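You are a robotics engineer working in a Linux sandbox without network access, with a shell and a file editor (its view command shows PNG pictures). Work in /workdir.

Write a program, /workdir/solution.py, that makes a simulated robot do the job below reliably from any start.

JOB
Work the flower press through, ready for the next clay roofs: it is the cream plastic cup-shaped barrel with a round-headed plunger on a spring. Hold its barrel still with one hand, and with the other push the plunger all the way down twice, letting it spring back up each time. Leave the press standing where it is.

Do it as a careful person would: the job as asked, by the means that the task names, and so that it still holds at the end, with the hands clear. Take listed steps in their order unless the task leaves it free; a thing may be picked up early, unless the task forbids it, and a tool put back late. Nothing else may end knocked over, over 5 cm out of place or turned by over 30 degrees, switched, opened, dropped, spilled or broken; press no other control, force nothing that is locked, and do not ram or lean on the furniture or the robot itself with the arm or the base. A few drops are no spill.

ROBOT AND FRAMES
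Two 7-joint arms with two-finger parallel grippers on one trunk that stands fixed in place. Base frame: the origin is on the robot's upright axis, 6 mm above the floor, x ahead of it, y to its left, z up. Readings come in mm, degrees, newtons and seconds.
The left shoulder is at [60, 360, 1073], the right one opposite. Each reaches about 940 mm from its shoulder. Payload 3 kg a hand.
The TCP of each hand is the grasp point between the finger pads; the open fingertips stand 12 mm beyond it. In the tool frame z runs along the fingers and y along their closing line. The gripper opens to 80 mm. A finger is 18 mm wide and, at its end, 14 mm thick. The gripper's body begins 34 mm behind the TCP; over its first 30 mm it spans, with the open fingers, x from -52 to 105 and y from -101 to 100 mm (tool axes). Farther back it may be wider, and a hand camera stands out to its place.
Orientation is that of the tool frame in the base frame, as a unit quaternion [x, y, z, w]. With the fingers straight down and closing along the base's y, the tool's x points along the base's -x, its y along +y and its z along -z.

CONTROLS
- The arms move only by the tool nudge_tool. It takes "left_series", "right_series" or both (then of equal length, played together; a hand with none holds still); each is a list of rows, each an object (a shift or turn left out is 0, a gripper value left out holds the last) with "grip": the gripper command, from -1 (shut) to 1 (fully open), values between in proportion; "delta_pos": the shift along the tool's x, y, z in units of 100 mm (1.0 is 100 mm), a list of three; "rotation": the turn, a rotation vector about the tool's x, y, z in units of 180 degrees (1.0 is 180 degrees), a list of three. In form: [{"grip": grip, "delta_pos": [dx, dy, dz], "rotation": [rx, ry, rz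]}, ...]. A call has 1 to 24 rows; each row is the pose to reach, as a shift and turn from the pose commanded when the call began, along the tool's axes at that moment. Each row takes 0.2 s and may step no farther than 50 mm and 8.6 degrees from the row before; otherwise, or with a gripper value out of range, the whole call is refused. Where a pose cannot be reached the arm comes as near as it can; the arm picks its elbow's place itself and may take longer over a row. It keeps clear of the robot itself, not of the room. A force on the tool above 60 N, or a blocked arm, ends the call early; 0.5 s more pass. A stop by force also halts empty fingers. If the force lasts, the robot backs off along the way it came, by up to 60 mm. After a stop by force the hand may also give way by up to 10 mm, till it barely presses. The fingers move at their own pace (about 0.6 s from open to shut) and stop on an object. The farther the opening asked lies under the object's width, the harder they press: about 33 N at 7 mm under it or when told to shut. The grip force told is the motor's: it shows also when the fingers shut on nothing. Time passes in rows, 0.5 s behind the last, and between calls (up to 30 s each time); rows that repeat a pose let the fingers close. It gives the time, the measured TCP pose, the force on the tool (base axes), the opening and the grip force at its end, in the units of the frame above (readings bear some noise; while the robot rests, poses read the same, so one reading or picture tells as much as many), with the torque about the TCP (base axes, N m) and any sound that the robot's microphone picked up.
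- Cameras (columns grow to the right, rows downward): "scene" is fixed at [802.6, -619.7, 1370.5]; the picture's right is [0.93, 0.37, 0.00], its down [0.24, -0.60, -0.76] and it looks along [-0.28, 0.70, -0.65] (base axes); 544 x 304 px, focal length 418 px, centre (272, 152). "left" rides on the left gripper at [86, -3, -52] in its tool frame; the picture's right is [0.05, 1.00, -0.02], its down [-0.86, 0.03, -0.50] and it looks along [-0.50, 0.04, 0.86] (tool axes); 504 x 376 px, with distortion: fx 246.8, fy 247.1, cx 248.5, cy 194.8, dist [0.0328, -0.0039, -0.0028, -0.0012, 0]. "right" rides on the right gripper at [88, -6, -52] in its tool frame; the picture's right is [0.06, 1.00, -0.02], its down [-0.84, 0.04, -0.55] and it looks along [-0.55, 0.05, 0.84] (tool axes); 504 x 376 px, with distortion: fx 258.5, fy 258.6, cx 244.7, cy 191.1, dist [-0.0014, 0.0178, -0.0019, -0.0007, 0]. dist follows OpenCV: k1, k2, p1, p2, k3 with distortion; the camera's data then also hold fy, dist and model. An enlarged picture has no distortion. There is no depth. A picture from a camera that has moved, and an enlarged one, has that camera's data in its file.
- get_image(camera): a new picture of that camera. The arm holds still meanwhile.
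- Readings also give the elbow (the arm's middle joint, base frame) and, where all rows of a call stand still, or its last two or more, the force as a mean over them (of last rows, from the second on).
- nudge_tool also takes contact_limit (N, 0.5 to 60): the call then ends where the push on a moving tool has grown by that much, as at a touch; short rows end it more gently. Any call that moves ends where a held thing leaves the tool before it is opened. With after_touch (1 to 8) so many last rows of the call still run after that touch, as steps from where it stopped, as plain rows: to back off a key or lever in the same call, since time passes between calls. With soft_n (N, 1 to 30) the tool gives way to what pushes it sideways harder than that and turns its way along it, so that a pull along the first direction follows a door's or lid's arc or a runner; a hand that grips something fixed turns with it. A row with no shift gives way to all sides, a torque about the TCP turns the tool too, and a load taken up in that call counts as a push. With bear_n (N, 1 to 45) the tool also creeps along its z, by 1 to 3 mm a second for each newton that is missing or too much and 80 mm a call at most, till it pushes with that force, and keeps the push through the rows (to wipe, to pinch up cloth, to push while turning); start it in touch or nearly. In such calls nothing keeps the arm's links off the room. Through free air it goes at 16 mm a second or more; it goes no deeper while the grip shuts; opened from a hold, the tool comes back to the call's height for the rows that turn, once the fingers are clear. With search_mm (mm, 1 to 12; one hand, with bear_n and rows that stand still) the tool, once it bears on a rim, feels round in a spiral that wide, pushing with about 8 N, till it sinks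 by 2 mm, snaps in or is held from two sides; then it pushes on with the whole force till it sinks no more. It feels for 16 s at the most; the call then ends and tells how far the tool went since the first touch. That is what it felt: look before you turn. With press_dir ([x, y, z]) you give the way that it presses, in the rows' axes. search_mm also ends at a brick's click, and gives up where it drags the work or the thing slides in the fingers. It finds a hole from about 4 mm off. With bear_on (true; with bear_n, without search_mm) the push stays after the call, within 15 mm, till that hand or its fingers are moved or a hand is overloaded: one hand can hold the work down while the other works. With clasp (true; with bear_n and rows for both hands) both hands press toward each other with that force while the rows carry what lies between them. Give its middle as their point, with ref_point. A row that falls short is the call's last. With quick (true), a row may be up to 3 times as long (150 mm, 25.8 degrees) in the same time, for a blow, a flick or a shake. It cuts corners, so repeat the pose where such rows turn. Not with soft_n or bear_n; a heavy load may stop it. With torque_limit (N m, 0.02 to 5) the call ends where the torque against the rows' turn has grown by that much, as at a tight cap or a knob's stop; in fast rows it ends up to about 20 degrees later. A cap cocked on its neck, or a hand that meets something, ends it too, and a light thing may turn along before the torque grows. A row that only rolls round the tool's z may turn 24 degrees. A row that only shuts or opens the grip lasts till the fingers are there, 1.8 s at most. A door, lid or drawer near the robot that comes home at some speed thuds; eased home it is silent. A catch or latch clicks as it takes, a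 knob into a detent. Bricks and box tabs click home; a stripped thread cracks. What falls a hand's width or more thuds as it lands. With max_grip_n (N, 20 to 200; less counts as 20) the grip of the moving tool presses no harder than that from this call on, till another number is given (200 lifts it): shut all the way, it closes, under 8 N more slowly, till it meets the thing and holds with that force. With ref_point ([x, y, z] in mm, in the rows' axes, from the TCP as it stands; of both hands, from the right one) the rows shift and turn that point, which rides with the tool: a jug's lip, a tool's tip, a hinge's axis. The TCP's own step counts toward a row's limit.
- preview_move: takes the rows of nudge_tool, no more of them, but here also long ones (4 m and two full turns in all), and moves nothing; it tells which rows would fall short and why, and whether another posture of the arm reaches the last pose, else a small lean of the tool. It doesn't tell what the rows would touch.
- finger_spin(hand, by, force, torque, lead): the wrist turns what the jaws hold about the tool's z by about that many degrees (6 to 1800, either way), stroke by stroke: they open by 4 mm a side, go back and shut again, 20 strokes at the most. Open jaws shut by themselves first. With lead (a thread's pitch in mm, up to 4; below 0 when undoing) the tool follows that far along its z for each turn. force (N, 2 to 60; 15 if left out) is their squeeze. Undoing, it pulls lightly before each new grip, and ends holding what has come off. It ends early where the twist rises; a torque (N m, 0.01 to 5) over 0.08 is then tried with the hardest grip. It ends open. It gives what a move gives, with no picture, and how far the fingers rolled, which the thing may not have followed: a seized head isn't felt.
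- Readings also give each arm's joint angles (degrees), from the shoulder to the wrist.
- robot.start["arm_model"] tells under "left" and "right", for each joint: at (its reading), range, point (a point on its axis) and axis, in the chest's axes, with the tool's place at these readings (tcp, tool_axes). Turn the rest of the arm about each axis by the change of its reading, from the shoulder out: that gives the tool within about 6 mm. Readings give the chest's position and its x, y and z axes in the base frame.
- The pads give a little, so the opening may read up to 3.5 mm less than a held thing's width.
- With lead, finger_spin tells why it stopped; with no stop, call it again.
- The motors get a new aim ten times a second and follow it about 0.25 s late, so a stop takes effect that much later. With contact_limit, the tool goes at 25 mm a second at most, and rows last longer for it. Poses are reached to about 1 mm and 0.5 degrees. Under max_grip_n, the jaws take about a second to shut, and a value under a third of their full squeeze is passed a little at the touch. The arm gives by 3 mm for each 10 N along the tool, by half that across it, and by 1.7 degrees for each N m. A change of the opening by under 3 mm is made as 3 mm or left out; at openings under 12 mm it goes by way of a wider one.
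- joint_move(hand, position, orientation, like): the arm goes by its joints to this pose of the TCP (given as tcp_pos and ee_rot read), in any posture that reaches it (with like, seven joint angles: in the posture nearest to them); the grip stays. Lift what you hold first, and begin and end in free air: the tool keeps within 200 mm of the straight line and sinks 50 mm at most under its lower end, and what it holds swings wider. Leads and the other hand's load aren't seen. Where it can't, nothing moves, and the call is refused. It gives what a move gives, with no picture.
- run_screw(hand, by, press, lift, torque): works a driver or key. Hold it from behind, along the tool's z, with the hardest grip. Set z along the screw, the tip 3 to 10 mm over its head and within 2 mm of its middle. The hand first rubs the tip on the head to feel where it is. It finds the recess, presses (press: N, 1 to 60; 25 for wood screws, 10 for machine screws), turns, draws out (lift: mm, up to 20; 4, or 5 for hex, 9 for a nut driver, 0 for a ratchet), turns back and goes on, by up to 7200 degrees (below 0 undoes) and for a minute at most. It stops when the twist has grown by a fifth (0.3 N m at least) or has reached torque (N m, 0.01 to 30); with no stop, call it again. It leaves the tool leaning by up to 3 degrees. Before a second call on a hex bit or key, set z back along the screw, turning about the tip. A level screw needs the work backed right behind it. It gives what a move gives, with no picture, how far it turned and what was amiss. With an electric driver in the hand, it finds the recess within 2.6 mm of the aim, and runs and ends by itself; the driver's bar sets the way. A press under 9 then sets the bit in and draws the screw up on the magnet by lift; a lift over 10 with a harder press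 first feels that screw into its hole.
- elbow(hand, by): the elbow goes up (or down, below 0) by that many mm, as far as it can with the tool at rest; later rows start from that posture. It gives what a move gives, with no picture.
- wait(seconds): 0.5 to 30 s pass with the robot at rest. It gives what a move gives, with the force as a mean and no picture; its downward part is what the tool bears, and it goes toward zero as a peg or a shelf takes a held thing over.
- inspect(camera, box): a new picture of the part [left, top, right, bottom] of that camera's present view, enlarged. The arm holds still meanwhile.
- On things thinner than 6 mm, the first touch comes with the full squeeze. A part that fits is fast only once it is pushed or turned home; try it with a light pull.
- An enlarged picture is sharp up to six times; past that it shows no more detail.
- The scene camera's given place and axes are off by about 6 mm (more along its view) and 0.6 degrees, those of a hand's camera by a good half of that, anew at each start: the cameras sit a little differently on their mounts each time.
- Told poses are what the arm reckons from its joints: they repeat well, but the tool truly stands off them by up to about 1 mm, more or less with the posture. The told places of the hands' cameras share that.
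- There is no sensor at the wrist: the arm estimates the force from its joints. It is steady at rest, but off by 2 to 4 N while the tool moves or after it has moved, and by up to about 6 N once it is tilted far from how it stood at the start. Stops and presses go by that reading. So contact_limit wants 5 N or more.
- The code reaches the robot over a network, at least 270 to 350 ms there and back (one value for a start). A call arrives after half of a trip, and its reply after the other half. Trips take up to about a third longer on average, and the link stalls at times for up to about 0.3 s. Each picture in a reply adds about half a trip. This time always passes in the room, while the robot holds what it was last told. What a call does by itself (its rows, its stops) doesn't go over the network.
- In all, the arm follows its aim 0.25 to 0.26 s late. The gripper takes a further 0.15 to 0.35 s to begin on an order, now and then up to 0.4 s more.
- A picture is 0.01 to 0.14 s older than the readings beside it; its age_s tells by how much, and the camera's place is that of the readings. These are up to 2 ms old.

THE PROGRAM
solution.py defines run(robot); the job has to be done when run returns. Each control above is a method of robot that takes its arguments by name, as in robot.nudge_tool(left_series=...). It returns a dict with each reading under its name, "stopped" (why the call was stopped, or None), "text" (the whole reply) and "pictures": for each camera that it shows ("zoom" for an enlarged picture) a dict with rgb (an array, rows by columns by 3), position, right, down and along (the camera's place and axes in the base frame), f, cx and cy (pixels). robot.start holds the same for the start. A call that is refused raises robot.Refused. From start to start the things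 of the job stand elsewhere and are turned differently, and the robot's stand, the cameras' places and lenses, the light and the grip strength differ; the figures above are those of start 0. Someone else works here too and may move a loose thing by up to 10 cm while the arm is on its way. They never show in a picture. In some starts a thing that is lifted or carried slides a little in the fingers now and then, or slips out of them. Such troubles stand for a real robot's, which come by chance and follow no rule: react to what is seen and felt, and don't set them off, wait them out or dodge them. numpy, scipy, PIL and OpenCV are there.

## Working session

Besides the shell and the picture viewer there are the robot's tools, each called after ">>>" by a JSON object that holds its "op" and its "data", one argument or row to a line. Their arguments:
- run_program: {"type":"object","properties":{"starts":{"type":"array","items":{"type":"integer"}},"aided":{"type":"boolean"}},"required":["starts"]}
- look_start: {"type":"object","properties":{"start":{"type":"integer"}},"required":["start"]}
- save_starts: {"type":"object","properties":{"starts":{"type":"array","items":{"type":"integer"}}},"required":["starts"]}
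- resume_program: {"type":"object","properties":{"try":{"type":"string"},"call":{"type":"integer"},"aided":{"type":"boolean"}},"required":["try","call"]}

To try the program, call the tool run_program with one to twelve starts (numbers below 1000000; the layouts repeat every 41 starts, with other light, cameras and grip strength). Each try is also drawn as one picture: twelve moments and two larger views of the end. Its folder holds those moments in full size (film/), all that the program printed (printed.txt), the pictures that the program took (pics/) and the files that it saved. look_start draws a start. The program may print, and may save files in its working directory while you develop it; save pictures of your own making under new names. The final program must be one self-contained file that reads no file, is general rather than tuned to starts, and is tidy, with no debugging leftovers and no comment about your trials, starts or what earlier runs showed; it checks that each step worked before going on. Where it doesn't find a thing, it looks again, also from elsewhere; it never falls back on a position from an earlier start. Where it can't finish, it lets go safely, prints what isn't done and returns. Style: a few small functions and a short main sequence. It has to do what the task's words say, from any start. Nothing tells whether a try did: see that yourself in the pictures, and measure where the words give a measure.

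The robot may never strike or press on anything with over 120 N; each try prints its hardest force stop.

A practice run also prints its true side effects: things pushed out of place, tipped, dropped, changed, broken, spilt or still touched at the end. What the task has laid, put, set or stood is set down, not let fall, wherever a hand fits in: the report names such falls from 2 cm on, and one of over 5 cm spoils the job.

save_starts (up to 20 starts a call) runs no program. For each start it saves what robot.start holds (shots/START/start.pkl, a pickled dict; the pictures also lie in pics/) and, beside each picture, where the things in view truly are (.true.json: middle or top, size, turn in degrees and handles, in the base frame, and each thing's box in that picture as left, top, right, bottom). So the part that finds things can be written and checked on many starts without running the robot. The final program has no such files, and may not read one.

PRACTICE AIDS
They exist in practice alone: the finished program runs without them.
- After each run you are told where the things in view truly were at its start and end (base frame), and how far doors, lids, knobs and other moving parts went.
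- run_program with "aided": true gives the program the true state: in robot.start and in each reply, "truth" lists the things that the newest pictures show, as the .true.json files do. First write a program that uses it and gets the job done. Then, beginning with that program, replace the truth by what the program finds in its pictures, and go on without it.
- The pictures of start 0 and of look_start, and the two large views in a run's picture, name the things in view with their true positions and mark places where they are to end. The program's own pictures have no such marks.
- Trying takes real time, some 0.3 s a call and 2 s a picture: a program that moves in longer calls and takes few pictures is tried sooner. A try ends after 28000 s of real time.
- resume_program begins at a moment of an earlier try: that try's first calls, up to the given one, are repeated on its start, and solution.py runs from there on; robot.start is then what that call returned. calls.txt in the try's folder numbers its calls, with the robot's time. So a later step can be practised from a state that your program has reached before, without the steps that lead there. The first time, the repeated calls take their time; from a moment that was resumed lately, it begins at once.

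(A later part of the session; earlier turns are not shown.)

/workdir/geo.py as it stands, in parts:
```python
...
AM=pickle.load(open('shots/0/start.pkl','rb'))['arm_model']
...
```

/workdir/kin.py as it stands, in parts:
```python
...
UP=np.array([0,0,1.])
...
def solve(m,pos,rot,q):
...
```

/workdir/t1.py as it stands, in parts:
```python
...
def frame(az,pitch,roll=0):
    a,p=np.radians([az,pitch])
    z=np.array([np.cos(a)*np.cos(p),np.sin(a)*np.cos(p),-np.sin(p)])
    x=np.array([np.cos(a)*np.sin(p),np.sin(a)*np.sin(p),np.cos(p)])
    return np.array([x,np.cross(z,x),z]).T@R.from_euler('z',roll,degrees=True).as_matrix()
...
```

```bash
cd /workdir; cat > k2.py <<'E'
from kin import *
import json
np.set_printoptions(precision=0,suppress=True,linewidth=200)
for s in range(20):
    t=json.load(open(f'shots/{s}/pics/000_scene.true.json'))['things'][0]
    c=np.array(t['centre'][:2]+[t['foot_top_z'][0]])
    row=f'{s} {c} D {np.linalg.norm(c+96*UP-[60,360,1073]):.0f} {np.linalg.norm(c+96*UP-[60,-360,1073]):.0f}'
    for holder,pusher,sg in (('right','left',1),('left','right',-1)):
        ok=[]
        for az in range(20,111,5):
            H=frame(sg*az,12);P=frame(sg*(az-130),35)
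            a=solve(AM[holder],c+49*UP-5*H[:,2],H,[20,65,0,70,100,35,45])
            if not a: continue
            b=solve(AM[pusher],c+92*UP-18*P[:,2]+9*P[:,0],P,[20,65,0,70,100,35,45])
            if not b: continue
            ok.append((az,*[round((s[1][5]+85*s[2][5])[2]-55-c[2]) for s in (a,b)]))
        row+=f' {holder} {ok[:1]} {ok[-1:]}'
    print(row)
E
python3 k2.py
```

```text
0 [ 758. -142.  704.] D 902 781 right [(35, 125, 120)] [(100, 157, 83)] left [(45, 127, 273)] [(80, 27, 274)]
1 [609. 277. 701.] D 620 885 right [(60, 125, 200)] [(105, 155, 241)] left [(20, 137, 262)] [(85, 88, 271)]
2 [736. 179. 719.] D 746 902 right [(45, 116, 170)] [(85, 156, 191)] left [(35, 123, 257)] [(95, 48, 216)]
3 [ 627. -154.  710.] D 811 660 right [(35, 110, 156)] [(110, 155, 120)] left [(55, 128, 272)] [(95, 59, 251)]
4 [620. -69. 720.] D 751 681 right [(40, 109, 170)] [(110, 156, 114)] left [(50, 132, 273)] [(90, 76, 252)]
5 [752. 113. 701.] D 785 882 right [(45, 121, 164)] [(90, 155, 201)] left [(35, 127, 264)] [(105, 25, 274)]
6 [ 664. -235.  705.] D 890 674 right [(25, 113, 127)] [(90, 153, 172)] left [(55, 123, 273)] [(95, 24, 259)]
7 [ 773. -192.  708.] D 941 780 right [(60, 153, 102)] [(80, 157, 87)] left [] []
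8 [ 685. -114.  720.] D 825 719 right [(35, 116, 150)] [(110, 158, 134)] left [(50, 127, 274)] [(95, 45, 258)]
9 [748. 175. 703.] D 763 914 right [(40, 78, 169)] [(75, 157, 178)] left [(40, 115, 255)] [(90, 50, 233)]
10 [ 672. -209.  716.] D 875 682 right [(30, 116, 133)] [(95, 155, 181)] left [(55, 122, 273)] [(100, 19, 255)]
11 [736.  19. 715.] D 801 818 right [(40, 118, 157)] [(105, 156, 173)] left [(40, 128, 271)] [(105, 26, 273)]
12 [635. -35. 709.] D 747 713 right [(45, 114, 175)] [(110, 157, 112)] left [(50, 131, 273)] [(85, 81, 256)]
13 [839.   5. 700.] D 900 904 right [(45, 148, 122)] [(70, 156, 129)] left [(50, 74, 259)] [(70, 27, 261)]
14 [616. -76. 711.] D 755 679 right [(40, 108, 172)] [(110, 155, 111)] left [(50, 133, 273)] [(90, 77, 252)]
15 [814. 117. 706.] D 837 932 right [] [] left [(55, 74, 247)] [(90, 14, 221)]
16 [637. 166. 717.] D 662 823 right [(55, 121, 190)] [(95, 157, 237)] left [(30, 136, 270)] [(110, 63, 259)]
17 [684. -29. 703.] D 785 758 right [(40, 116, 164)] [(110, 158, 124)] left [(45, 130, 273)] [(90, 62, 260)]
18 [706.  23. 717.] D 774 795 right [(45, 121, 164)] [(110, 157, 139)] left [(40, 130, 272)] [(110, 33, 265)]
19 [754.  46. 714.] D 806 846 right [(40, 117, 156)] [(100, 153, 216)] left [(35, 130, 268)] [(105, 17, 274)]
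```

```bash
cd /workdir; cat > solution.py <<'E'
"""Work the flower press: one hand holds its barrel, the other pushes its plunger down twice.

Lengths are in mm, angles in degrees, forces in N. "head" is the middle of the
top of the plunger's head, at rest, in the base frame.
"""
from collections import namedtuple

import cv2
import numpy as np
from scipy import ndimage
from scipy.spatial.transform import Rotation

UP = np.array([0.0, 0.0, 1.0])
INWARD = {"right": 1, "left": -1}

# The press; drops are measured down from the top of the head.
HEAD_RADIUS, HEAD_THICK = 18.4, 8.5
BARREL_RADIUS, BORE_RADIUS = 27.7, 22.5
RIM_DROP, FOOT_DROP = 70.0, 123.0
MIN_STROKE, MAX_STROKE = 22.0, 40.0

# Where it is looked for, and how well its outline has to fit.
SEARCH_XS, SEARCH_YS = np.arange(400.0, 1050.0), np.arange(-550.0, 550.0)
HEAD_HEIGHTS = (700.0, 950.0)
MIN_MATCH = 0.38

# The holding hand lies nearly level, so that its camera clears the head and
# its underside clears the table. The pushing hand slants in from the other side.
HOLD_PITCH, PUSH_PITCH, SPREAD = 12.0, 35.0, 130.0
SIDE_POSTURE = (20, 65, 0, 70, 100, 35, 45)
HOVER = 18.0
GRIP_FORCE, TOUCH_FORCE, STOP_FORCE, MAX_PUSH = 20.0, 10.0, 8.0, 52.0

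Plan = namedtuple("Plan", "holder pusher headings")


class Failed(Exception):
    """A step did not work."""


# ---------------------------------------------------------------- geometry

def unit(v):
    return v / np.linalg.norm(v)


def turn(rotvec):
    return cv2.Rodrigues(np.asarray(rotvec, float))[0]


def rotvec(rot):
    return Rotation.from_matrix(rot).as_rotvec()


def tool_axes(heading, pitch, roll=0.0):
    """The tool pointing along heading and pitch below level; its camera is on top at roll 0."""
    return Rotation.from_euler("ZYZ", [heading, 90 + pitch, 180 + roll], degrees=True).as_matrix()


def hold_pose(head, heading, back=0.0):
    """The pads across the barrel just under its rim, or drawn back from there."""
    rot = tool_axes(heading, HOLD_PITCH)
    return head - (RIM_DROP + 4) * UP - (4 + back) * rot[:, 2], rot


def push_pose(head, heading, above=0.0):
    """The lower edge of the shut fingertips on the head, a little short of its middle."""
    rot = tool_axes(heading, PUSH_PITCH)
    return head + above * UP - 6 * tool_axes(heading, 0)[:, 2] - rot @ [-9, 0, 12], rot


def watch_pose(head, heading):
    """Clear of the press, with the camera on it."""
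    rot = tool_axes(heading, PUSH_PITCH)
    return head - 120 * rot[:, 2], rot


def high_pose(head, heading, roll=0.0):
    """High enough over the press for the arm to change its posture."""
    return head + 165 * UP - 130 * tool_axes(heading, 0)[:, 2], tool_axes(heading, PUSH_PITCH, roll)


# ---------------------------------------------------------------- vision

class View:
    """An undistorted picture with its camera, log brightness and edge directions."""

    def __init__(self, pic):
        self.eye = np.array(pic["position"], float)
        self.axes = np.array([pic["right"], pic["down"], pic["along"]], float)
        self.lens = np.array([[pic["f"], 0, pic["cx"]], [0, pic.get("fy", pic["f"]), pic["cy"]], [0, 0, 1]])
        rgb = cv2.undistort(pic["rgb"].astype(np.float32), self.lens, np.array(pic.get("dist", [0.0] * 5)))
        self.grey = np.log(rgb.mean(2) + 8)
        colour = cv2.GaussianBlur(np.log(rgb + 8), (0, 0), 0.8)
        slope = cv2.Sobel(colour, -1, 1, 0) + 1j * cv2.Sobel(colour, -1, 0, 1)
        power = ndimage.gaussian_filter((abs(slope) ** 2).sum(2), 0.7)
        self.edges = ndimage.gaussian_filter((slope ** 2).sum(2), 0.7) / (power + 2 * np.median(power) + 1e-6)

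    def pixel(self, points):
        p = (points - self.eye) @ self.axes.T @ self.lens.T
        return p[..., :2] / np.maximum(p[..., 2:], 1e-3)

    def from_above(self, image, xs, ys, z):
        """The image as it falls on the level plane at height z."""
        grid = np.stack(np.broadcast_arrays(xs[:, None], ys[None], z), -1)
        where = self.pixel(grid).astype(np.float32)
        return cv2.remap(image, where, None, cv2.INTER_LINEAR, borderValue=(np.nan,) * 3)


def dark_holes(view, xs, ys, z, count=8):
    """Dark spots in an even, bright disc at height z, as in the plunger's head; clearest first."""
    top = cv2.GaussianBlur(view.from_above(view.grey, xs, ys, z), (0, 0), 1.5)
    ring = np.array([np.roll(top, (round(10 * np.cos(a)), round(10 * np.sin(a))), (0, 1))
                     for a in np.radians(range(0, 360, 30))])
    depth = np.nan_to_num(ring.min(0) - top - 0.5 * np.ptp(ring, axis=0))
    depth = np.pad(depth[10:-10, 10:-10], 10)
    peaks = np.argwhere((depth == ndimage.maximum_filter(depth, 15)) & (depth > 0.08))
    for i, j in sorted(peaks, key=lambda p: -depth[tuple(p)])[:count]:
        half = (ring[:, i, j].min() + top[i, j]) / 2
        di, dj = ndimage.center_of_mass(np.fmax(half - top[i - 7:i + 8, j - 7:j + 8], 0))
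        yield np.array([xs[i] + di - 7, ys[j] + dj - 7, z])


def outline_match(view, head):
    """How well (up to 1) the picture's edges follow an upright press with this head."""
    toward = np.arctan2(*(view.eye - head)[1::-1])

    def curve(radius, drop, start, end, n):
        a = toward + np.radians(np.linspace(start, end, n))
        return head + np.stack(np.broadcast_arrays(radius * np.cos(a), radius * np.sin(a), -drop), -1)

    wall = np.linspace(RIM_DROP + 4, FOOT_DROP - 4, 13)
    fits = []
    for points in (curve(HEAD_RADIUS, 1.5, 90, 270, 17), curve(HEAD_RADIUS, HEAD_THICK - 1, -90, 90, 17),
                   curve(BORE_RADIUS, RIM_DROP, -130, 130, 25), curve(BARREL_RADIUS, FOOT_DROP, -90, 90, 15),
                   curve(BARREL_RADIUS, wall, 90, 90, 13), curve(BARREL_RADIUS, wall, -90, -90, 13)):
        p = view.pixel(points) @ [1, 1j]
        middle = (p[1:] + p[:-1]) / 2
        edge = ndimage.map_coordinates(view.edges, [middle.imag, middle.real], order=1)
        fits.extend(-(edge * np.exp(-2j * np.angle(np.diff(p)))).real)
    return np.mean(fits)


def spot_press(view):
    """(match, head) of the best fit in one view; the distance follows from the press's size."""
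    lowest, highest = (max(view.eye[2] - z, 80) for z in HEAD_HEIGHTS)
    heads = [view.eye + (hole - view.eye) * scale
             for drop in np.exp(np.arange(np.log(highest), np.log(lowest) + 0.1, 0.2))
             for hole in dark_holes(view, SEARCH_XS, SEARCH_YS, view.eye[2] - drop)
             for scale in np.linspace(0.88, 1.12, 13)]
    return max(((outline_match(view, head), head) for head in heads), key=lambda fit: fit[0], default=(0, None))


def triangulate(sightings):
    """The point where the lines of sight meet, allowing each hand camera a small shift on its mount."""
    rows, sums = [np.c_[np.zeros((4, 3)), 0.1 * np.eye(4)]], [np.zeros(4)]
    for hand, view, head in sightings:
        ray = unit(head - view.eye)
        across = np.eye(3) - np.outer(ray, ray)
        mounts = [-view.axes[:2].T * (hand == other) for other in INWARD]
        rows.append(across @ np.hstack([np.eye(3), *mounts]))
        sums.append(across @ view.eye)
    fit, miss = np.linalg.lstsq(np.vstack(rows), np.concatenate(sums), rcond=None)[:2]
    print("DBG tri", fit.round(1), miss.round(2))
    if miss[0] > 3:
        raise Failed("the views of the press disagree")
    return fit[:3]


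# ---------------------------------------------------------------- the arms

class Arms:
    """The robot with its latest readings, moved by poses in the base frame."""

    def __init__(self, robot):
        self.robot, self.now = robot, robot.start

    def pose(self, hand):
        return np.array(self.now[hand + "_tcp_pos"]), Rotation.from_quat(self.now[hand + "_ee_rot"]).as_matrix()

    def view(self, camera):
        return View(self.robot.get_image(camera=camera)["pictures"][camera])

    def call(self, control, **options):
        try:
            self.now = control(**options)
        except self.robot.Refused as refusal:
            raise Failed(f"a move was refused: {refusal}") from refusal
        print("DBG", self.now["time"], *[(self.now[h + "_tcp_pos"], self.now[h + "_force"], [round(q) for q in self.now[h + "_joint angles"]]) for h in INWARD])
        if self.now["stopped"]:
            raise Failed(f"a move was stopped: {self.now['stopped']}")

    def grip(self, hand, opening):
        self.call(self.robot.nudge_tool, max_grip_n=GRIP_FORCE, **{hand + "_series": [{"grip": opening}]})

    def glide(self, goals, step=25.0, **options):
        """Move the hands in goals together, each in a straight line to its pose."""
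        moves = {}
        for hand, (pos, rot) in goals.items():
            here, axes = self.pose(hand)
            moves[hand] = axes.T @ (pos - here), np.degrees(rotvec(axes.T @ rot))
        steps = max(max(np.linalg.norm(shift) / step, np.linalg.norm(spin) / 7) for shift, spin in moves.values())
        parts = np.linspace(0, 1, min(int(steps) + 2, 25))[1:]
        for hand, (shift, spin) in moves.items():
            options[hand + "_series"] = [{"delta_pos": (shift * part / 100).tolist(),
                                          "rotation": (spin * part / 180).tolist()} for part in parts]
        self.call(self.robot.nudge_tool, **options)

    def shift(self, hand, by, **options):
        pos, rot = self.pose(hand)
        self.glide({hand: (pos + by, rot)}, **options)

    def creep(self, hand, pose):
        """Go slowly to pose, stopping at a touch, and check that the hand got there."""
        self.glide({hand: pose}, step=10.0, contact_limit=TOUCH_FORCE)
        pos, rot = self.pose(hand)
        if np.linalg.norm(pos - pose[0]) > 4 or np.degrees(np.linalg.norm(rotvec(rot.T @ pose[1]))) > 3:
            raise Failed(f"the {hand} hand fell short of its place")

    def swing(self, goals, like=None):
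        """Move the hands by their joints, one after the other, in the order that works."""
        for order in (list(goals), list(goals)[::-1]):
            try:
                for hand in order:
                    pos, rot = goals[hand]
                    posture = {"like": list(like)} if like else {}
                    self.call(self.robot.joint_move, hand=hand, position=pos.tolist(),
                              orientation=Rotation.from_matrix(rot).as_quat().tolist(), **posture)
                return
            except Failed as failure:
                trouble = failure
        raise trouble


def arm_chain(start, hand, joints):
    """The tool's pose and each joint's point and axis at these joint angles."""
    model = start["arm_model"][hand]
    rot, origin = np.array(start["chest axes"]).T, np.array(start["chest position"])
    points, axes = [], []
    for angle, point, axis in zip(np.radians(joints - model["at"]), model["point"], np.array(model["axis"])):
        points.append(origin + rot @ point)
        axes.append(rot @ axis)
        rot = rot @ turn(angle * axis)
        origin = points[-1] - rot @ point
    return origin + rot @ model["tcp"], rot @ np.array(model["tool_axes"]).T, np.array(points), np.array(axes)


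def can_reach(start, hand, pose, table):
    """Whether the arm reaches pose from the side, within its joint ranges and with its wrist off the table."""
    low, high = np.array(start["arm_model"][hand]["range"]).T
    joints = np.array(SIDE_POSTURE, float)
    for _ in range(60):
        pos, rot, points, axes = arm_chain(start, hand, joints)
        error = np.r_[pose[0] - pos, 300 * rotvec(pose[1] @ rot.T)]
        if np.linalg.norm(error) < 0.5:
            return min(points[5, 2], points[5, 2] + 85 * axes[5, 2]) > table + 100
        jacobian = np.c_[np.cross(axes, pos - points), 300 * axes].T
        step = np.degrees(jacobian.T @ np.linalg.solve(jacobian @ jacobian.T + 200 * np.eye(6), error))
        joints = np.clip(joints + np.clip(step, -15, 15), low + 8, high - 8)
    return False


# ---------------------------------------------------------------- the steps

def find_press(arms):
    """Roughly where the head is: seen from where the hands are, else from other places."""
    for lookout in (None, (480, 300, 1080), (620, 170, 1080), (400, 170, 1030)):
        if lookout:
            x, y, z = lookout
            arms.swing({hand: (np.array([x, -side * y, z]), tool_axes(0, 90, 180)) for hand, side in INWARD.items()})
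        match, head = max((spot_press(arms.view(camera)) for camera in ("scene", *INWARD)), key=lambda fit: fit[0])
        print("DBG find", match, head)
        if match >= MIN_MATCH:
            return head
    raise Failed("the press was not found")


def make_plan(start, head):
    """Which hand holds, and the heading of each, with the holder coming from the robot's side."""
    table = head[2] - FOOT_DROP
    for angle in range(45, 95, 5):
        for holder, pusher in (("right", "left"), ("left", "right")):
            hold, push = INWARD[holder] * angle, INWARD[pusher] * (SPREAD - angle)
            if (can_reach(start, holder, hold_pose(head, hold), table)
                    and can_reach(start, pusher, push_pose(head, push, -MAX_STROKE), table)):
                print("DBG plan", holder, hold, push)
                return Plan(holder, pusher, {holder: hold, pusher: push})
    raise Failed("the press is not in reach of both hands")


def sight(arms, hand):
    view = arms.view(hand)
    match, head = spot_press(view)
    print("DBG sight", hand, match, head)
    if match < MIN_MATCH:
        raise Failed(f"the {hand} camera does not see the press")
    return hand, view, head


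def measure_press(arms, plan, head):
    """Bring both hands to the press and measure its head; a quarter roll shows the cameras' mounting errors."""
    arms.swing({hand: high_pose(head, heading, -90 * INWARD[hand]) for hand, heading in plan.headings.items()},
               like=(*SIDE_POSTURE[:6], SIDE_POSTURE[6] - 90))
    sightings = [sight(arms, hand) for hand in INWARD]
    head = triangulate(sightings)
    arms.glide({hand: watch_pose(head, heading) for hand, heading in plan.headings.items()})
    return triangulate(sightings + [sight(arms, hand) for hand in INWARD])


def hole_seen(arms, hand, head):
    """Where this hand's camera sees the head's hole, on the level of the head at rest."""
    near = np.arange(-25.0, 26.0)
    for _ in range(2):
        for hole in dark_holes(arms.view(hand), head[0] + near, head[1] + near, head[2]):
            print("DBG hole", hand, (hole - head).round(1))
            return hole
    raise Failed("the plunger's head is not where it was")


def expect_head(arms, hand, hole, tolerance):
    if np.linalg.norm(hole_seen(arms, hand, hole) - hole) > tolerance:
        raise Failed("the plunger's head is not where it was")


def expect_grip(arms, hand):
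    if abs(arms.now[hand + "_gripper_width"] - 2 * BARREL_RADIUS) > 8 or arms.now[hand + "_finger_force"] < 8:
        raise Failed("the barrel is not in the grip")


def grip_barrel(arms, plan, head):
    """Close the holder on the barrel while the other hand watches that the press stays put."""
    hole = hole_seen(arms, plan.pusher, head)
    for back in (75, 0):
        arms.creep(plan.holder, hold_pose(head, plan.headings[plan.holder], back))
        expect_head(arms, plan.pusher, hole, 2.0)
    arms.grip(plan.holder, -1)
    expect_grip(arms, plan.holder)
    return head + hole_seen(arms, plan.pusher, hole) - hole


def stroke(arms, plan, head):
    """Push the plunger to its hard stop, where the force rises and the hand sinks no more; then let it up."""
    hand = plan.pusher
    rest = push_pose(head, plan.headings[hand])[0][2]
    sent, step, trace = 0.0, HOVER + MIN_STROKE, []
    while True:
        arms.shift(hand, -step * UP, step=6.0)
        sent, step = sent + step, 4.0
        depth, force = rest - arms.pose(hand)[0][2], arms.now[hand + "_force"][2]
        at_stop = any(force - f > STOP_FORCE and depth - d < 1.0 for d, f in trace)
        trace.append((depth, force))
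        if at_stop or force > MAX_PUSH or depth > MAX_STROKE or len(trace) > 20:
            break
    print("DBG stroke", np.round(trace, 1).tolist())
    expect_grip(arms, plan.holder)
    arms.shift(hand, sent * UP, step=10.0)
    if not at_stop or depth < MIN_STROKE:
        raise Failed(f"the plunger did not reach its stop ({depth:.0f} mm down at {force:.0f} N)")


def work_plunger(arms, plan, head):
    hole = hole_seen(arms, plan.holder, head)
    arms.grip(plan.pusher, -1)
    arms.creep(plan.pusher, push_pose(head, plan.headings[plan.pusher], HOVER))
    for _ in range(2):
        stroke(arms, plan, head)
        expect_head(arms, plan.holder, hole, 4.0)


def let_go(arms, plan, head):
    """Take the pusher off, open the holder, draw it straight back and lift it."""
    arms.glide({plan.pusher: watch_pose(head, plan.headings[plan.pusher])}, step=15.0)
    arms.grip(plan.holder, 1)
    pos, rot = arms.pose(plan.holder)
    if pos[2] < head[2]:
        arms.shift(plan.holder, -max(80 - np.linalg.norm((head - pos)[:2]), 0) * rot[:, 2], step=10.0)
    arms.glide({plan.holder: watch_pose(head, plan.headings[plan.holder])})


def run(robot):
    arms = Arms(robot)
    for attempt in range(3):
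        plan = None
        try:
            head = find_press(arms)
            plan = make_plan(robot.start, head)
            head = measure_press(arms, plan, head)
            head = grip_barrel(arms, plan, head)
            break
        except Failed as failure:
            print("RETRY", failure)
            if plan:
                let_go(arms, plan, head)
                arms.glide({hand: high_pose(head, heading) for hand, heading in plan.headings.items()})
    else:
        return
    try:
        work_plunger(arms, plan, head)
    except Failed as failure:
        print("FAIL", failure)
    let_go(arms, plan, head)
    sight(arms, plan.holder)
    print(" " * 1500)
E
cat > log.sh <<'E'
#!/bin/bash
# summary of the last N runs
for d in $(ls -d runs/*_start* | tail -$1); do echo "== $d"; grep -vE '^DBG [0-9]|^ *$' $d/printed.txt | grep -E "${2:-.}" | cut -c1-230; done
E
chmod +x log.sh
```

```text
(no output)
```

>>> {"op": "run_program", "data": {
  "starts": [0,1,7,15]
}}

```text
start 0: the program ran to its end; ended at 78 s after 49 calls; force stops 0; side effects: none; picture: runs/008_start0/film.png
truly, at the start (base frame, mm): flower press middle [758.0, -142.0, 745.0], turned -99.0 degrees; flower press plunger middle [758.0, -142.0, 791.0], slid to -0.0 (shut 0.0, open 33.0)
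truly, at the end (base frame, mm): flower press middle [758.0, -142.0, 745.0], turned -99.0 degrees; flower press plunger middle [758.0, -142.0, 791.0], slid to -0.0 (shut 0.0, open 33.0); slip brush middle [876.0, -185.0, 708.0], turned -72.0 degrees; table sponge middle [987.0, -89.0, 720.0]; wooden modelling tool middle [916.0, -369.0, 709.0], turned -47.0 degrees; water bowl middle [991.0, -228.0, 735.0], turned -86.0 degrees; clay ball middle [1058.0, 83.0, 718.0]; toothbrush middle [1078.0, -75.0, 713.0], turned -95.0 degrees; clay ball middle [1048.0, 148.0, 718.0]; rolling pin middle [959.0, 289.0, 733.0], turned -93.0 degrees; sunflower die middle [1139.0, -32.0, 708.0], turned -6.0 degrees; slip pot middle [1082.0, -322.0, 745.0], turned -108.0 degrees; blossom die middle [1142.0, -134.0, 708.0], turned 56.0 degrees
truly, parts that move: flower press plunger slides from 0 (shut) to 33 (open) mm: -0 at the start, -0 to 26.8 on the way, -0 at the end
7, 22.8], [20.4, 25.3], [22.8, 28.4], [25.1, 30.4], [27.3, 33.0], [27.6, 37.7], [27.7, 42.2]]
DBG 68.6 ([755.7, -144.1, 753.9], [-0.6, -5.3, 1.2], [-2, 57, 14, 96, 133, 50, 11]) ([759.2, -133.5, 859.2], [-0.7, -3.1, 0.0], [39, 68, -19, 55, 87, 53, 76])
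DBG hole right [-0.3 -0.1  0. ]
DBG 71.3 ([755.7, -144.2, 753.9], [-0.9, -5.7, 2.0], [-2, 57, 14, 96, 133, 50, 11]) ([749.9, -43.5, 896.9], [-0.1, -3.2, -1.1], [37, 52, -20, 77, 88, 58, 66])
DBG 72.8 ([755.6, -144.2, 753.9], [-0.7, -5.5, 1.1], [-2, 57, 14, 96, 133, 50, 11]) ([750.2, -43.4, 896.7], [-0.3, -2.8, -0.5], [37, 52, -20, 77, 88, 58, 66])
DBG 75.2 ([702.9, -197.1, 770.6], [1.5, -2.6, 0.7], [-8, 48, 14, 111, 131, 56, 9]) ([750.3, -43.4, 896.6], [-0.4, -2.7, -0.4], [37, 52, -20, 77, 88, 58, 66])
DBG 77.2 ([689.0, -210.9, 894.7], [1.0, -1.9, 0.2], [-4, 26, 16, 118, 112, 25, 39]) ([750.7, -43.4, 896.2], [-0.1, -2.4, -0.5], [37, 52, -20, 77, 88, 58, 66])
DBG sight right 0.6395266339837672 [ 760.61821479 -141.51445757  825.67845669]

start 1: the program ran to its end; ended at 66 s after 39 calls; force stops 0; side effects: none; picture: runs/008_start1/film.png
truly, at the start (base frame, mm): flower press middle [609.0, 277.0, 742.0], turned 99.0 degrees; flower press plunger middle [609.0, 277.0, 788.0], slid to -0.0 (shut 0.0, open 33.0)
truly, at the end (base frame, mm): flower press middle [609.0, 277.0, 742.0], turned 99.0 degrees; flower press plunger middle [609.0, 277.0, 788.0], slid to -0.0 (shut 0.0, open 33.0); rolling pin middle [781.0, 393.0, 728.0], turned -112.0 degrees
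truly, parts that move: flower press plunger slides from 0 (shut) to 33 (open) mm: -0 at the start, -0 to 26.9 on the way, -0 at the end
 3.3], [-12, 44, 5, 128, 126, 70, 4])
DBG stroke [[18.5, 7.7], [21.5, 8.3], [25.2, 9.6], [25.3, 15.7], [25.6, 22.2]]
DBG 57.0 ([609.9, 267.2, 854.8], [-1.3, 1.0, 1.0], [37, 58, 16, 72, 72, 24, 74]) ([607.1, 279.0, 748.8], [-1.9, -0.5, 3.4], [-12, 44, 5, 128, 126, 70, 5])
DBG hole left [-0.6 -0.4  0. ]
DBG 59.7 ([600.8, 179.2, 890.4], [-2.0, -0.1, 0.2], [26, 44, 20, 93, 80, 25, 62]) ([607.0, 279.1, 748.8], [-2.0, -0.6, 3.4], [-12, 44, 5, 128, 126, 70, 5])
DBG 61.1 ([600.9, 179.3, 890.8], [-2.0, -0.4, 1.0], [26, 44, 20, 93, 80, 25, 62]) ([607.0, 279.0, 748.8], [-2.0, -0.6, 3.3], [-12, 44, 5, 128, 126, 70, 5])
DBG 63.6 ([600.9, 179.2, 890.8], [-1.8, -0.2, 0.8], [26, 44, 20, 93, 80, 25, 62]) ([554.1, 332.4, 765.1], [-0.4, -0.9, 3.8], [-17, 38, 1, 137, 119, 75, 4])
DBG 65.6 ([601.1, 179.3, 890.7], [-1.0, 0.0, 0.1], [26, 44, 20, 93, 80, 25, 62]) ([540.0, 347.5, 890.7], [-0.9, 0.2, 2.3], [-9, 6, 2, 147, 107, 42, 32])
DBG sight left 0.6486252723293414 [609.92359326 277.5730924  826.36105315]

start 7: the program ran to its end; ended at 77 s after 45 calls; force stops 0; side effects: none; picture: runs/008_start7/film.png
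truly, at the start (base frame, mm): flower press middle [773.0, -192.0, 749.0], turned 150.0 degrees; flower press plunger middle [773.0, -192.0, 795.0], slid to -0.0 (shut 0.0, open 33.0); slip brush middle [854.0, -260.0, 713.0], turned -72.0 degrees
truly, at the end (base frame, mm): flower press middle [772.0, -192.0, 749.0], turned 150.0 degrees; flower press plunger middle [772.0, -192.0, 795.0], slid to -0.0 (shut 0.0, open 33.0); slip brush middle [854.0, -260.0, 713.0], turned -72.0 degrees; table sponge middle [923.0, -171.0, 724.0]; water bowl middle [973.0, -309.0, 740.0], turned -68.0 degrees; wooden modelling tool middle [958.0, -480.0, 713.0], turned -30.0 degrees; toothbrush middle [1034.0, -173.0, 716.0], turned -71.0 degrees; slip pot middle [1068.0, -427.0, 746.0], turned -124.0 degrees; clay ball middle [1063.0, -27.0, 722.0]; clay ball middle [1057.0, 38.0, 722.0]; sunflower die middle [1100.0, -168.0, 712.0], turned -35.0 degrees; peony die middle [1119.0, -61.0, 712.0], turned -67.0 degrees; blossom die middle [1135.0, -231.0, 712.0], turned 65.0 degrees
truly, parts that move: flower press plunger slides from 0 (shut) to 33 (open) mm: -0 at the start, -0 to 26.9 on the way, -0 at the end
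7], [19.2, 13.5], [22.2, 15.3], [24.7, 17.3], [26.8, 19.3], [26.7, 26.2], [26.9, 29.2]]
DBG 67.5 ([770.9, -195.2, 757.4], [-0.9, 1.6, 0.0], [12, 64, -15, 84, 111, 77, 36]) ([768.6, -184.6, 862.7], [-0.5, -0.1, -2.2], [45, 72, -15, 49, 86, 24, 96])
DBG hole right [-0.5  0.3  0. ]
DBG 70.3 ([770.8, -195.4, 757.4], [-1.0, 1.1, 0.4], [12, 64, -15, 84, 111, 77, 36]) ([721.8, -106.3, 899.2], [0.0, -1.0, -1.0], [43, 48, -10, 82, 101, 24, 70])
DBG 71.7 ([770.8, -195.4, 757.4], [-0.8, 1.5, 0.0], [12, 64, -15, 84, 111, 77, 36]) ([722.1, -106.4, 899.1], [0.2, -0.9, -0.4], [43, 48, -10, 82, 101, 24, 70])
DBG 74.2 ([745.2, -265.6, 773.2], [-0.5, 0.6, 0.1], [8, 59, -18, 92, 107, 84, 34]) ([722.1, -106.3, 899.2], [0.2, -1.1, -0.5], [43, 48, -10, 82, 101, 24, 70])
DBG 76.4 ([738.3, -284.1, 899.2], [-0.7, 0.1, 0.8], [22, 38, -30, 103, 88, 67, 51]) ([722.1, -106.2, 899.1], [-1.6, -0.2, -2.2], [43, 48, -10, 82, 101, 24, 70])
DBG sight right 0.7396556138024006 [ 775.84087582 -191.74120253  829.71759121]

start 15: the program ran to its end; ended at 75 s after 48 calls; force stops 0; side effects: none; picture: runs/008_start15/film.png
truly, at the start (base frame, mm): flower press middle [814.0, 117.0, 748.0], turned -99.0 degrees; flower press plunger middle [814.0, 117.0, 794.0], slid to -0.0 (shut 0.0, open 33.0); slip brush middle [812.0, -135.0, 711.0], turned -102.0 degrees
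truly, at the end (base frame, mm): flower press middle [813.0, 116.0, 748.0], turned -99.0 degrees; flower press plunger middle [813.0, 116.0, 794.0], slid to -0.0 (shut 0.0, open 33.0); rolling pin middle [873.0, 337.0, 734.0], turned -38.0 degrees; table sponge middle [942.0, -14.0, 723.0]; slip brush middle [812.0, -135.0, 711.0], turned -102.0 degrees; toothbrush middle [1021.0, -32.0, 714.0], turned -71.0 degrees; clay ball middle [1038.0, 80.0, 721.0]; clay ball middle [1030.0, 145.0, 720.0]; water bowl middle [964.0, -202.0, 742.0], turned -54.0 degrees; sunflower die middle [1092.0, -32.0, 710.0], turned -37.0 degrees; peony die middle [1107.0, 65.0, 710.0], turned -45.0 degrees; clay ball middle [1101.0, 133.0, 721.0]; blossom die middle [1103.0, -110.0, 710.0], turned 52.0 degrees
truly, parts that move: flower press plunger slides from 0 (shut) to 33 (open) mm: -0 at the start, -0 to 26.9 on the way, -0 at the end
[15.5, 20.5], [18.1, 23.7], [20.4, 25.0], [22.8, 27.8], [25.8, 29.6], [27.9, 31.0], [28.6, 36.9], [28.9, 41.9], [28.8, 45.9]]
DBG 66.0 ([811.9, 106.9, 863.5], [2.6, 2.0, 2.7], [37, 71, -17, 49, 86, 41, 86]) ([811.6, 118.5, 756.6], [0.5, 1.9, 2.0], [18, 67, -12, 77, 124, 63, 38])
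DBG hole left [ 0.1 -0.9  0. ]
DBG 68.9 ([779.9, 22.2, 900.2], [2.4, 0.9, 3.2], [37, 51, -18, 78, 92, 44, 71]) ([811.5, 118.6, 756.6], [0.0, 1.7, 2.3], [18, 67, -12, 77, 124, 63, 37])
DBG 70.1 ([779.9, 22.3, 900.2], [2.4, 1.0, 3.4], [37, 51, -18, 78, 92, 45, 71]) ([811.7, 118.5, 756.7], [0.3, 1.3, 2.7], [18, 67, -12, 76, 124, 63, 38])
DBG 72.5 ([779.9, 22.3, 900.2], [2.2, 1.0, 3.2], [37, 51, -18, 78, 92, 45, 71]) ([775.2, 183.0, 773.7], [1.1, -0.4, 3.0], [14, 58, -13, 91, 120, 69, 34])
DBG 74.7 ([779.8, 22.4, 900.2], [2.2, 0.2, 3.7], [37, 51, -18, 78, 92, 45, 71]) ([763.2, 199.4, 898.9], [-0.2, 0.0, 1.8], [27, 38, -24, 101, 98, 51, 57])
DBG sight left 0.631875902206022 [816.53488815 112.64711078 825.61759121]
```

```bash
cd /workdir; ./log.sh 4
```

```text
== runs/008_start0
DBG find 0.6043009978923889 [ 761.78836032 -139.9537609   821.46333697]
DBG plan right 45 -85.0
DBG sight right 0.552794502055458 [ 760.64028228 -139.20170145  826.23499475]
DBG sight left 0.6939676517980611 [ 755.76432706 -138.68568755  826.73295928]
DBG tri [ 757.1 -139.5  827.5   -1.2   -1.3   -1.4    1.1] [0.06]
DBG sight right 0.6409959720544604 [ 760.1550295  -141.95190523  826.57845669]
DBG sight left 0.607453696333806 [ 755.62322291 -144.76542382  825.07845669]
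DBG tri [ 7.581e+02 -1.415e+02  8.272e+02 -1.700e+00  7.000e-01 -2.800e+00
  1.400e+00] [0.2]
DBG hole left [-2.6 -2.2  0. ]
DBG hole left [0.1 0.2 0. ]
DBG hole left [0.3 0.3 0. ]
DBG hole left [0.2 0.2 0. ]
DBG hole right [ 2.7 -0.3  0. ]
DBG stroke [[11.8, 16.5], [14.0, 18.9], [15.8, 20.1], [18.0, 22.8], [20.9, 24.7], [23.4, 27.0], [25.3, 30.0], [27.5, 31.2], [27.9, 38.1], [27.8, 42.5]]
DBG hole right [-0.3 -0.   0. ]
DBG stroke [[11.2, 16.5], [13.9, 18.5], [16.0, 20.5], [17.7, 22.8], [20.4, 25.3], [22.8, 28.4], [25.1, 30.4], [27.3, 33.0], [27.6, 37.7], [27.7, 42.2]]
DBG hole right [-0.3 -0.1  0. ]
DBG sight right 0.6395266339837672 [ 760.61821479 -141.51445757  825.67845669]
== runs/008_start1
DBG find 0.8485952638703257 [615.3929208  281.84079783 824.41146728]
DBG plan left -45 85.0
DBG sight right 0.7026911228106588 [607.79253572 273.47671961 830.21326378]
DBG sight left 0.6395425406467878 [607.83559956 275.00634808 824.63295928]
DBG tri [608.3 275.6 826.2  -1.2  -1.   -1.2   0.9] [0.05]
DBG sight right 0.6920793972408925 [612.0974369  272.11141109 829.47845669]
DBG sight left 0.6609551763698803 [609.84786521 278.42985162 828.43815549]
DBG tri [ 6.098e+02  2.768e+02  8.222e+02 -2.800e+00 -6.000e-01  1.100e+00
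  2.200e+00] [0.18]
DBG hole right [ 2.7 -1.1  0. ]
DBG hole right [0.2 0.  0. ]
DBG hole right [-0.  0.  0.]
DBG hole right [-0.2 -0.1  0. ]
DBG hole left [ 6.3 -4.5  0. ]
DBG stroke [[18.5, 6.7], [21.8, 8.0], [25.2, 8.9], [25.4, 16.1], [25.7, 22.3]]
DBG hole left [-0.6 -0.5  0. ]
DBG stroke [[18.5, 7.7], [21.5, 8.3], [25.2, 9.6], [25.3, 15.7], [25.6, 22.2]]
DBG hole left [-0.6 -0.4  0. ]
DBG sight left 0.6486252723293414 [609.92359326 277.5730924  826.36105315]
== runs/008_start15
DBG find 0.6646942524904398 [826.20867536 113.14400177 844.76119661]
DBG plan left -60 70.0
DBG sight right 0.6325306180383882 [808.45997527 112.45074132 829.58606899]
DBG sight left 0.5640431255964836 [812.17784881 116.47131936 836.8161631 ]
DBG tri [812.4 113.8 830.2   2.8   2.9   2.7  -2.9] [0.33]
DBG sight right 0.654073123069536 [810.19081228 119.01981409 832.87845669]
DBG sight left 0.6110208752744326 [817.33249336 113.69294879 825.91759121]
DBG tri [ 8.142e+02  1.149e+02  8.311e+02  4.800e+00  3.700e+00  1.900e+00
 -3.000e-01] [0.99]
DBG hole right [-3.7  5.   0. ]
DBG hole right [-0.1  0.3  0. ]
DBG hole right [-0.2  0.3  0. ]
DBG hole right [-1.3 -0.2  0. ]
DBG hole left [0.9 1.6 0. ]
DBG stroke [[12.7, 17.6], [15.2, 20.1], [18.1, 21.4], [20.5, 22.4], [22.9, 24.0], [25.3, 26.6], [27.9, 28.8], [28.5, 33.9], [28.8, 39.6]]
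DBG hole left [ 0.1 -0.7  0. ]
DBG stroke [[12.5, 18.4], [15.5, 20.5], [18.1, 23.7], [20.4, 25.0], [22.8, 27.8], [25.8, 29.6], [27.9, 31.0], [28.6, 36.9], [28.9, 41.9], [28.8, 45.9]]
DBG hole left [ 0.1 -0.9  0. ]
DBG sight left 0.631875902206022 [816.53488815 112.64711078 825.61759121]
== runs/008_start7
DBG find 0.5720476042512093 [ 777.69897371 -200.91202464  829.51831839]
DBG plan right 70 -60.0
DBG sight right 0.5978540592635117 [ 769.24282758 -191.59567708  837.51326378]
DBG sight left 0.5902469603037432 [ 763.21766983 -192.37697811  841.45672572]
DBG tri [ 7.665e+02 -1.937e+02  8.395e+02 -9.000e-01 -8.000e-01 -9.000e-01
  8.000e-01] [0.03]
DBG sight right 0.7369122501528581 [ 776.34886234 -192.38345628  831.09586024]
DBG sight left 0.49030085596274076 [ 779.25248744 -195.05664017  826.17412926]
DBG tri [ 771.9 -191.8  830.4   -4.3    1.1    3.8    4.4] [0.57]
DBG hole left [ 6.  -1.8  0. ]
DBG hole left [-0.1  0.2  0. ]
DBG hole left [-0.2  0.2  0. ]
DBG hole left [-0.6  0.3  0. ]
DBG hole right [ 3.2 -2.3  0. ]
DBG stroke [[13.4, 10.9], [16.8, 12.3], [19.6, 13.6], [22.2, 15.3], [25.3, 16.8], [26.5, 20.4], [26.5, 25.4], [26.6, 30.3]]
DBG hole right [-0.4  0.2  0. ]
DBG stroke [[13.5, 11.7], [16.9, 11.7], [19.2, 13.5], [22.2, 15.3], [24.7, 17.3], [26.8, 19.3], [26.7, 26.2], [26.9, 29.2]]
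DBG hole right [-0.5  0.3  0. ]
DBG sight right 0.7396556138024006 [ 775.84087582 -191.74120253  829.71759121]
```

View /workdir/runs/008_start15/film.png

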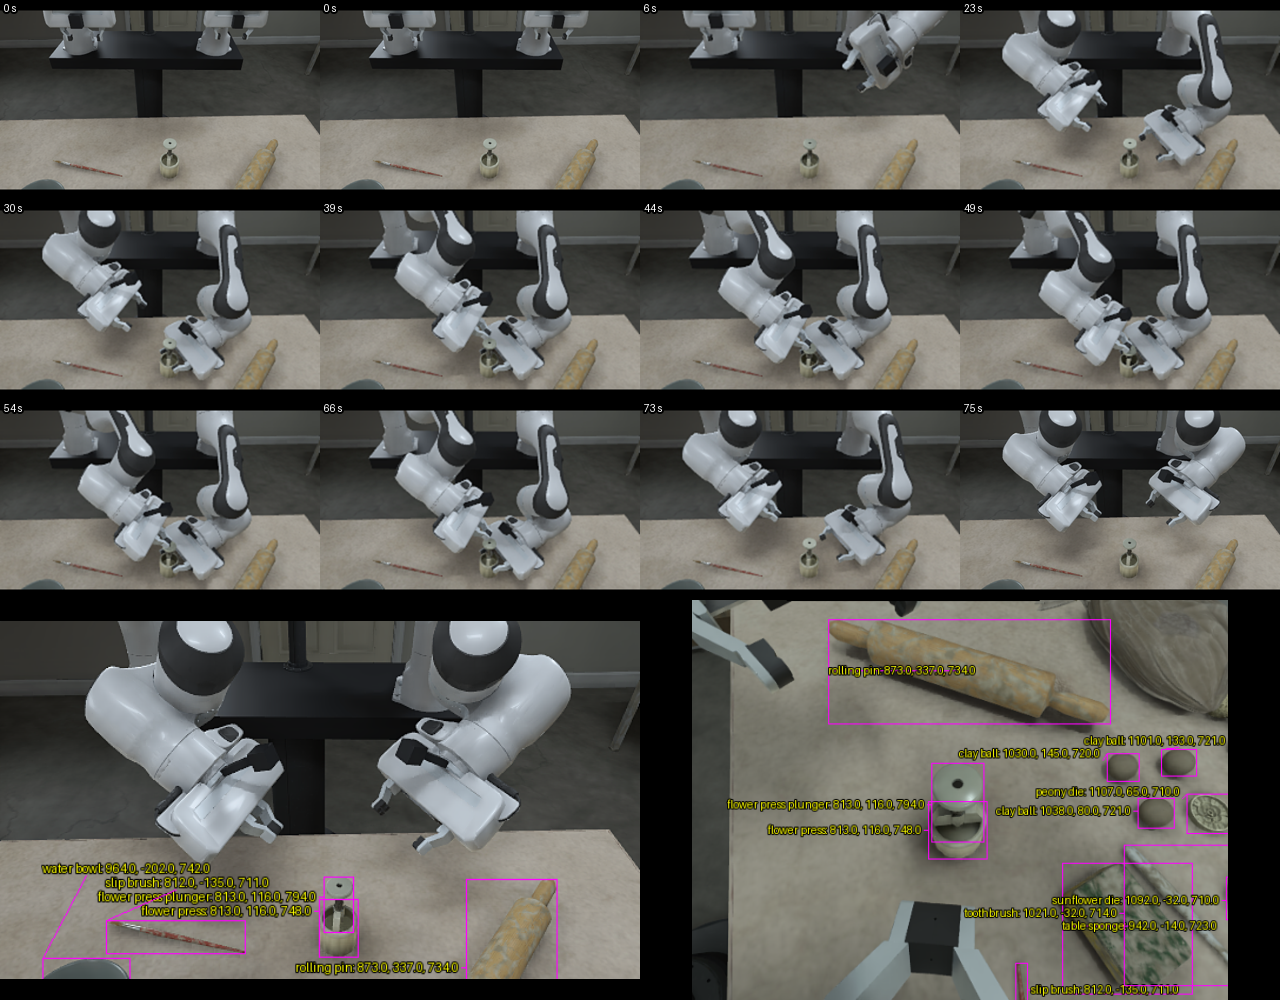

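```bash
cd /workdir; sed -i 's/print("DBG/dbg("DBG/; /print(" " \* 1500)/d' solution.py; cat >> solution.py <<'E'


def dbg(*a): np.set_printoptions(precision=1, suppress=True); print(*a, file=open("dbg.txt", "a"))
E
sed -i 's#\$d/printed.txt#$d/dbg.txt#' log.sh
```

```text
(no output)
```

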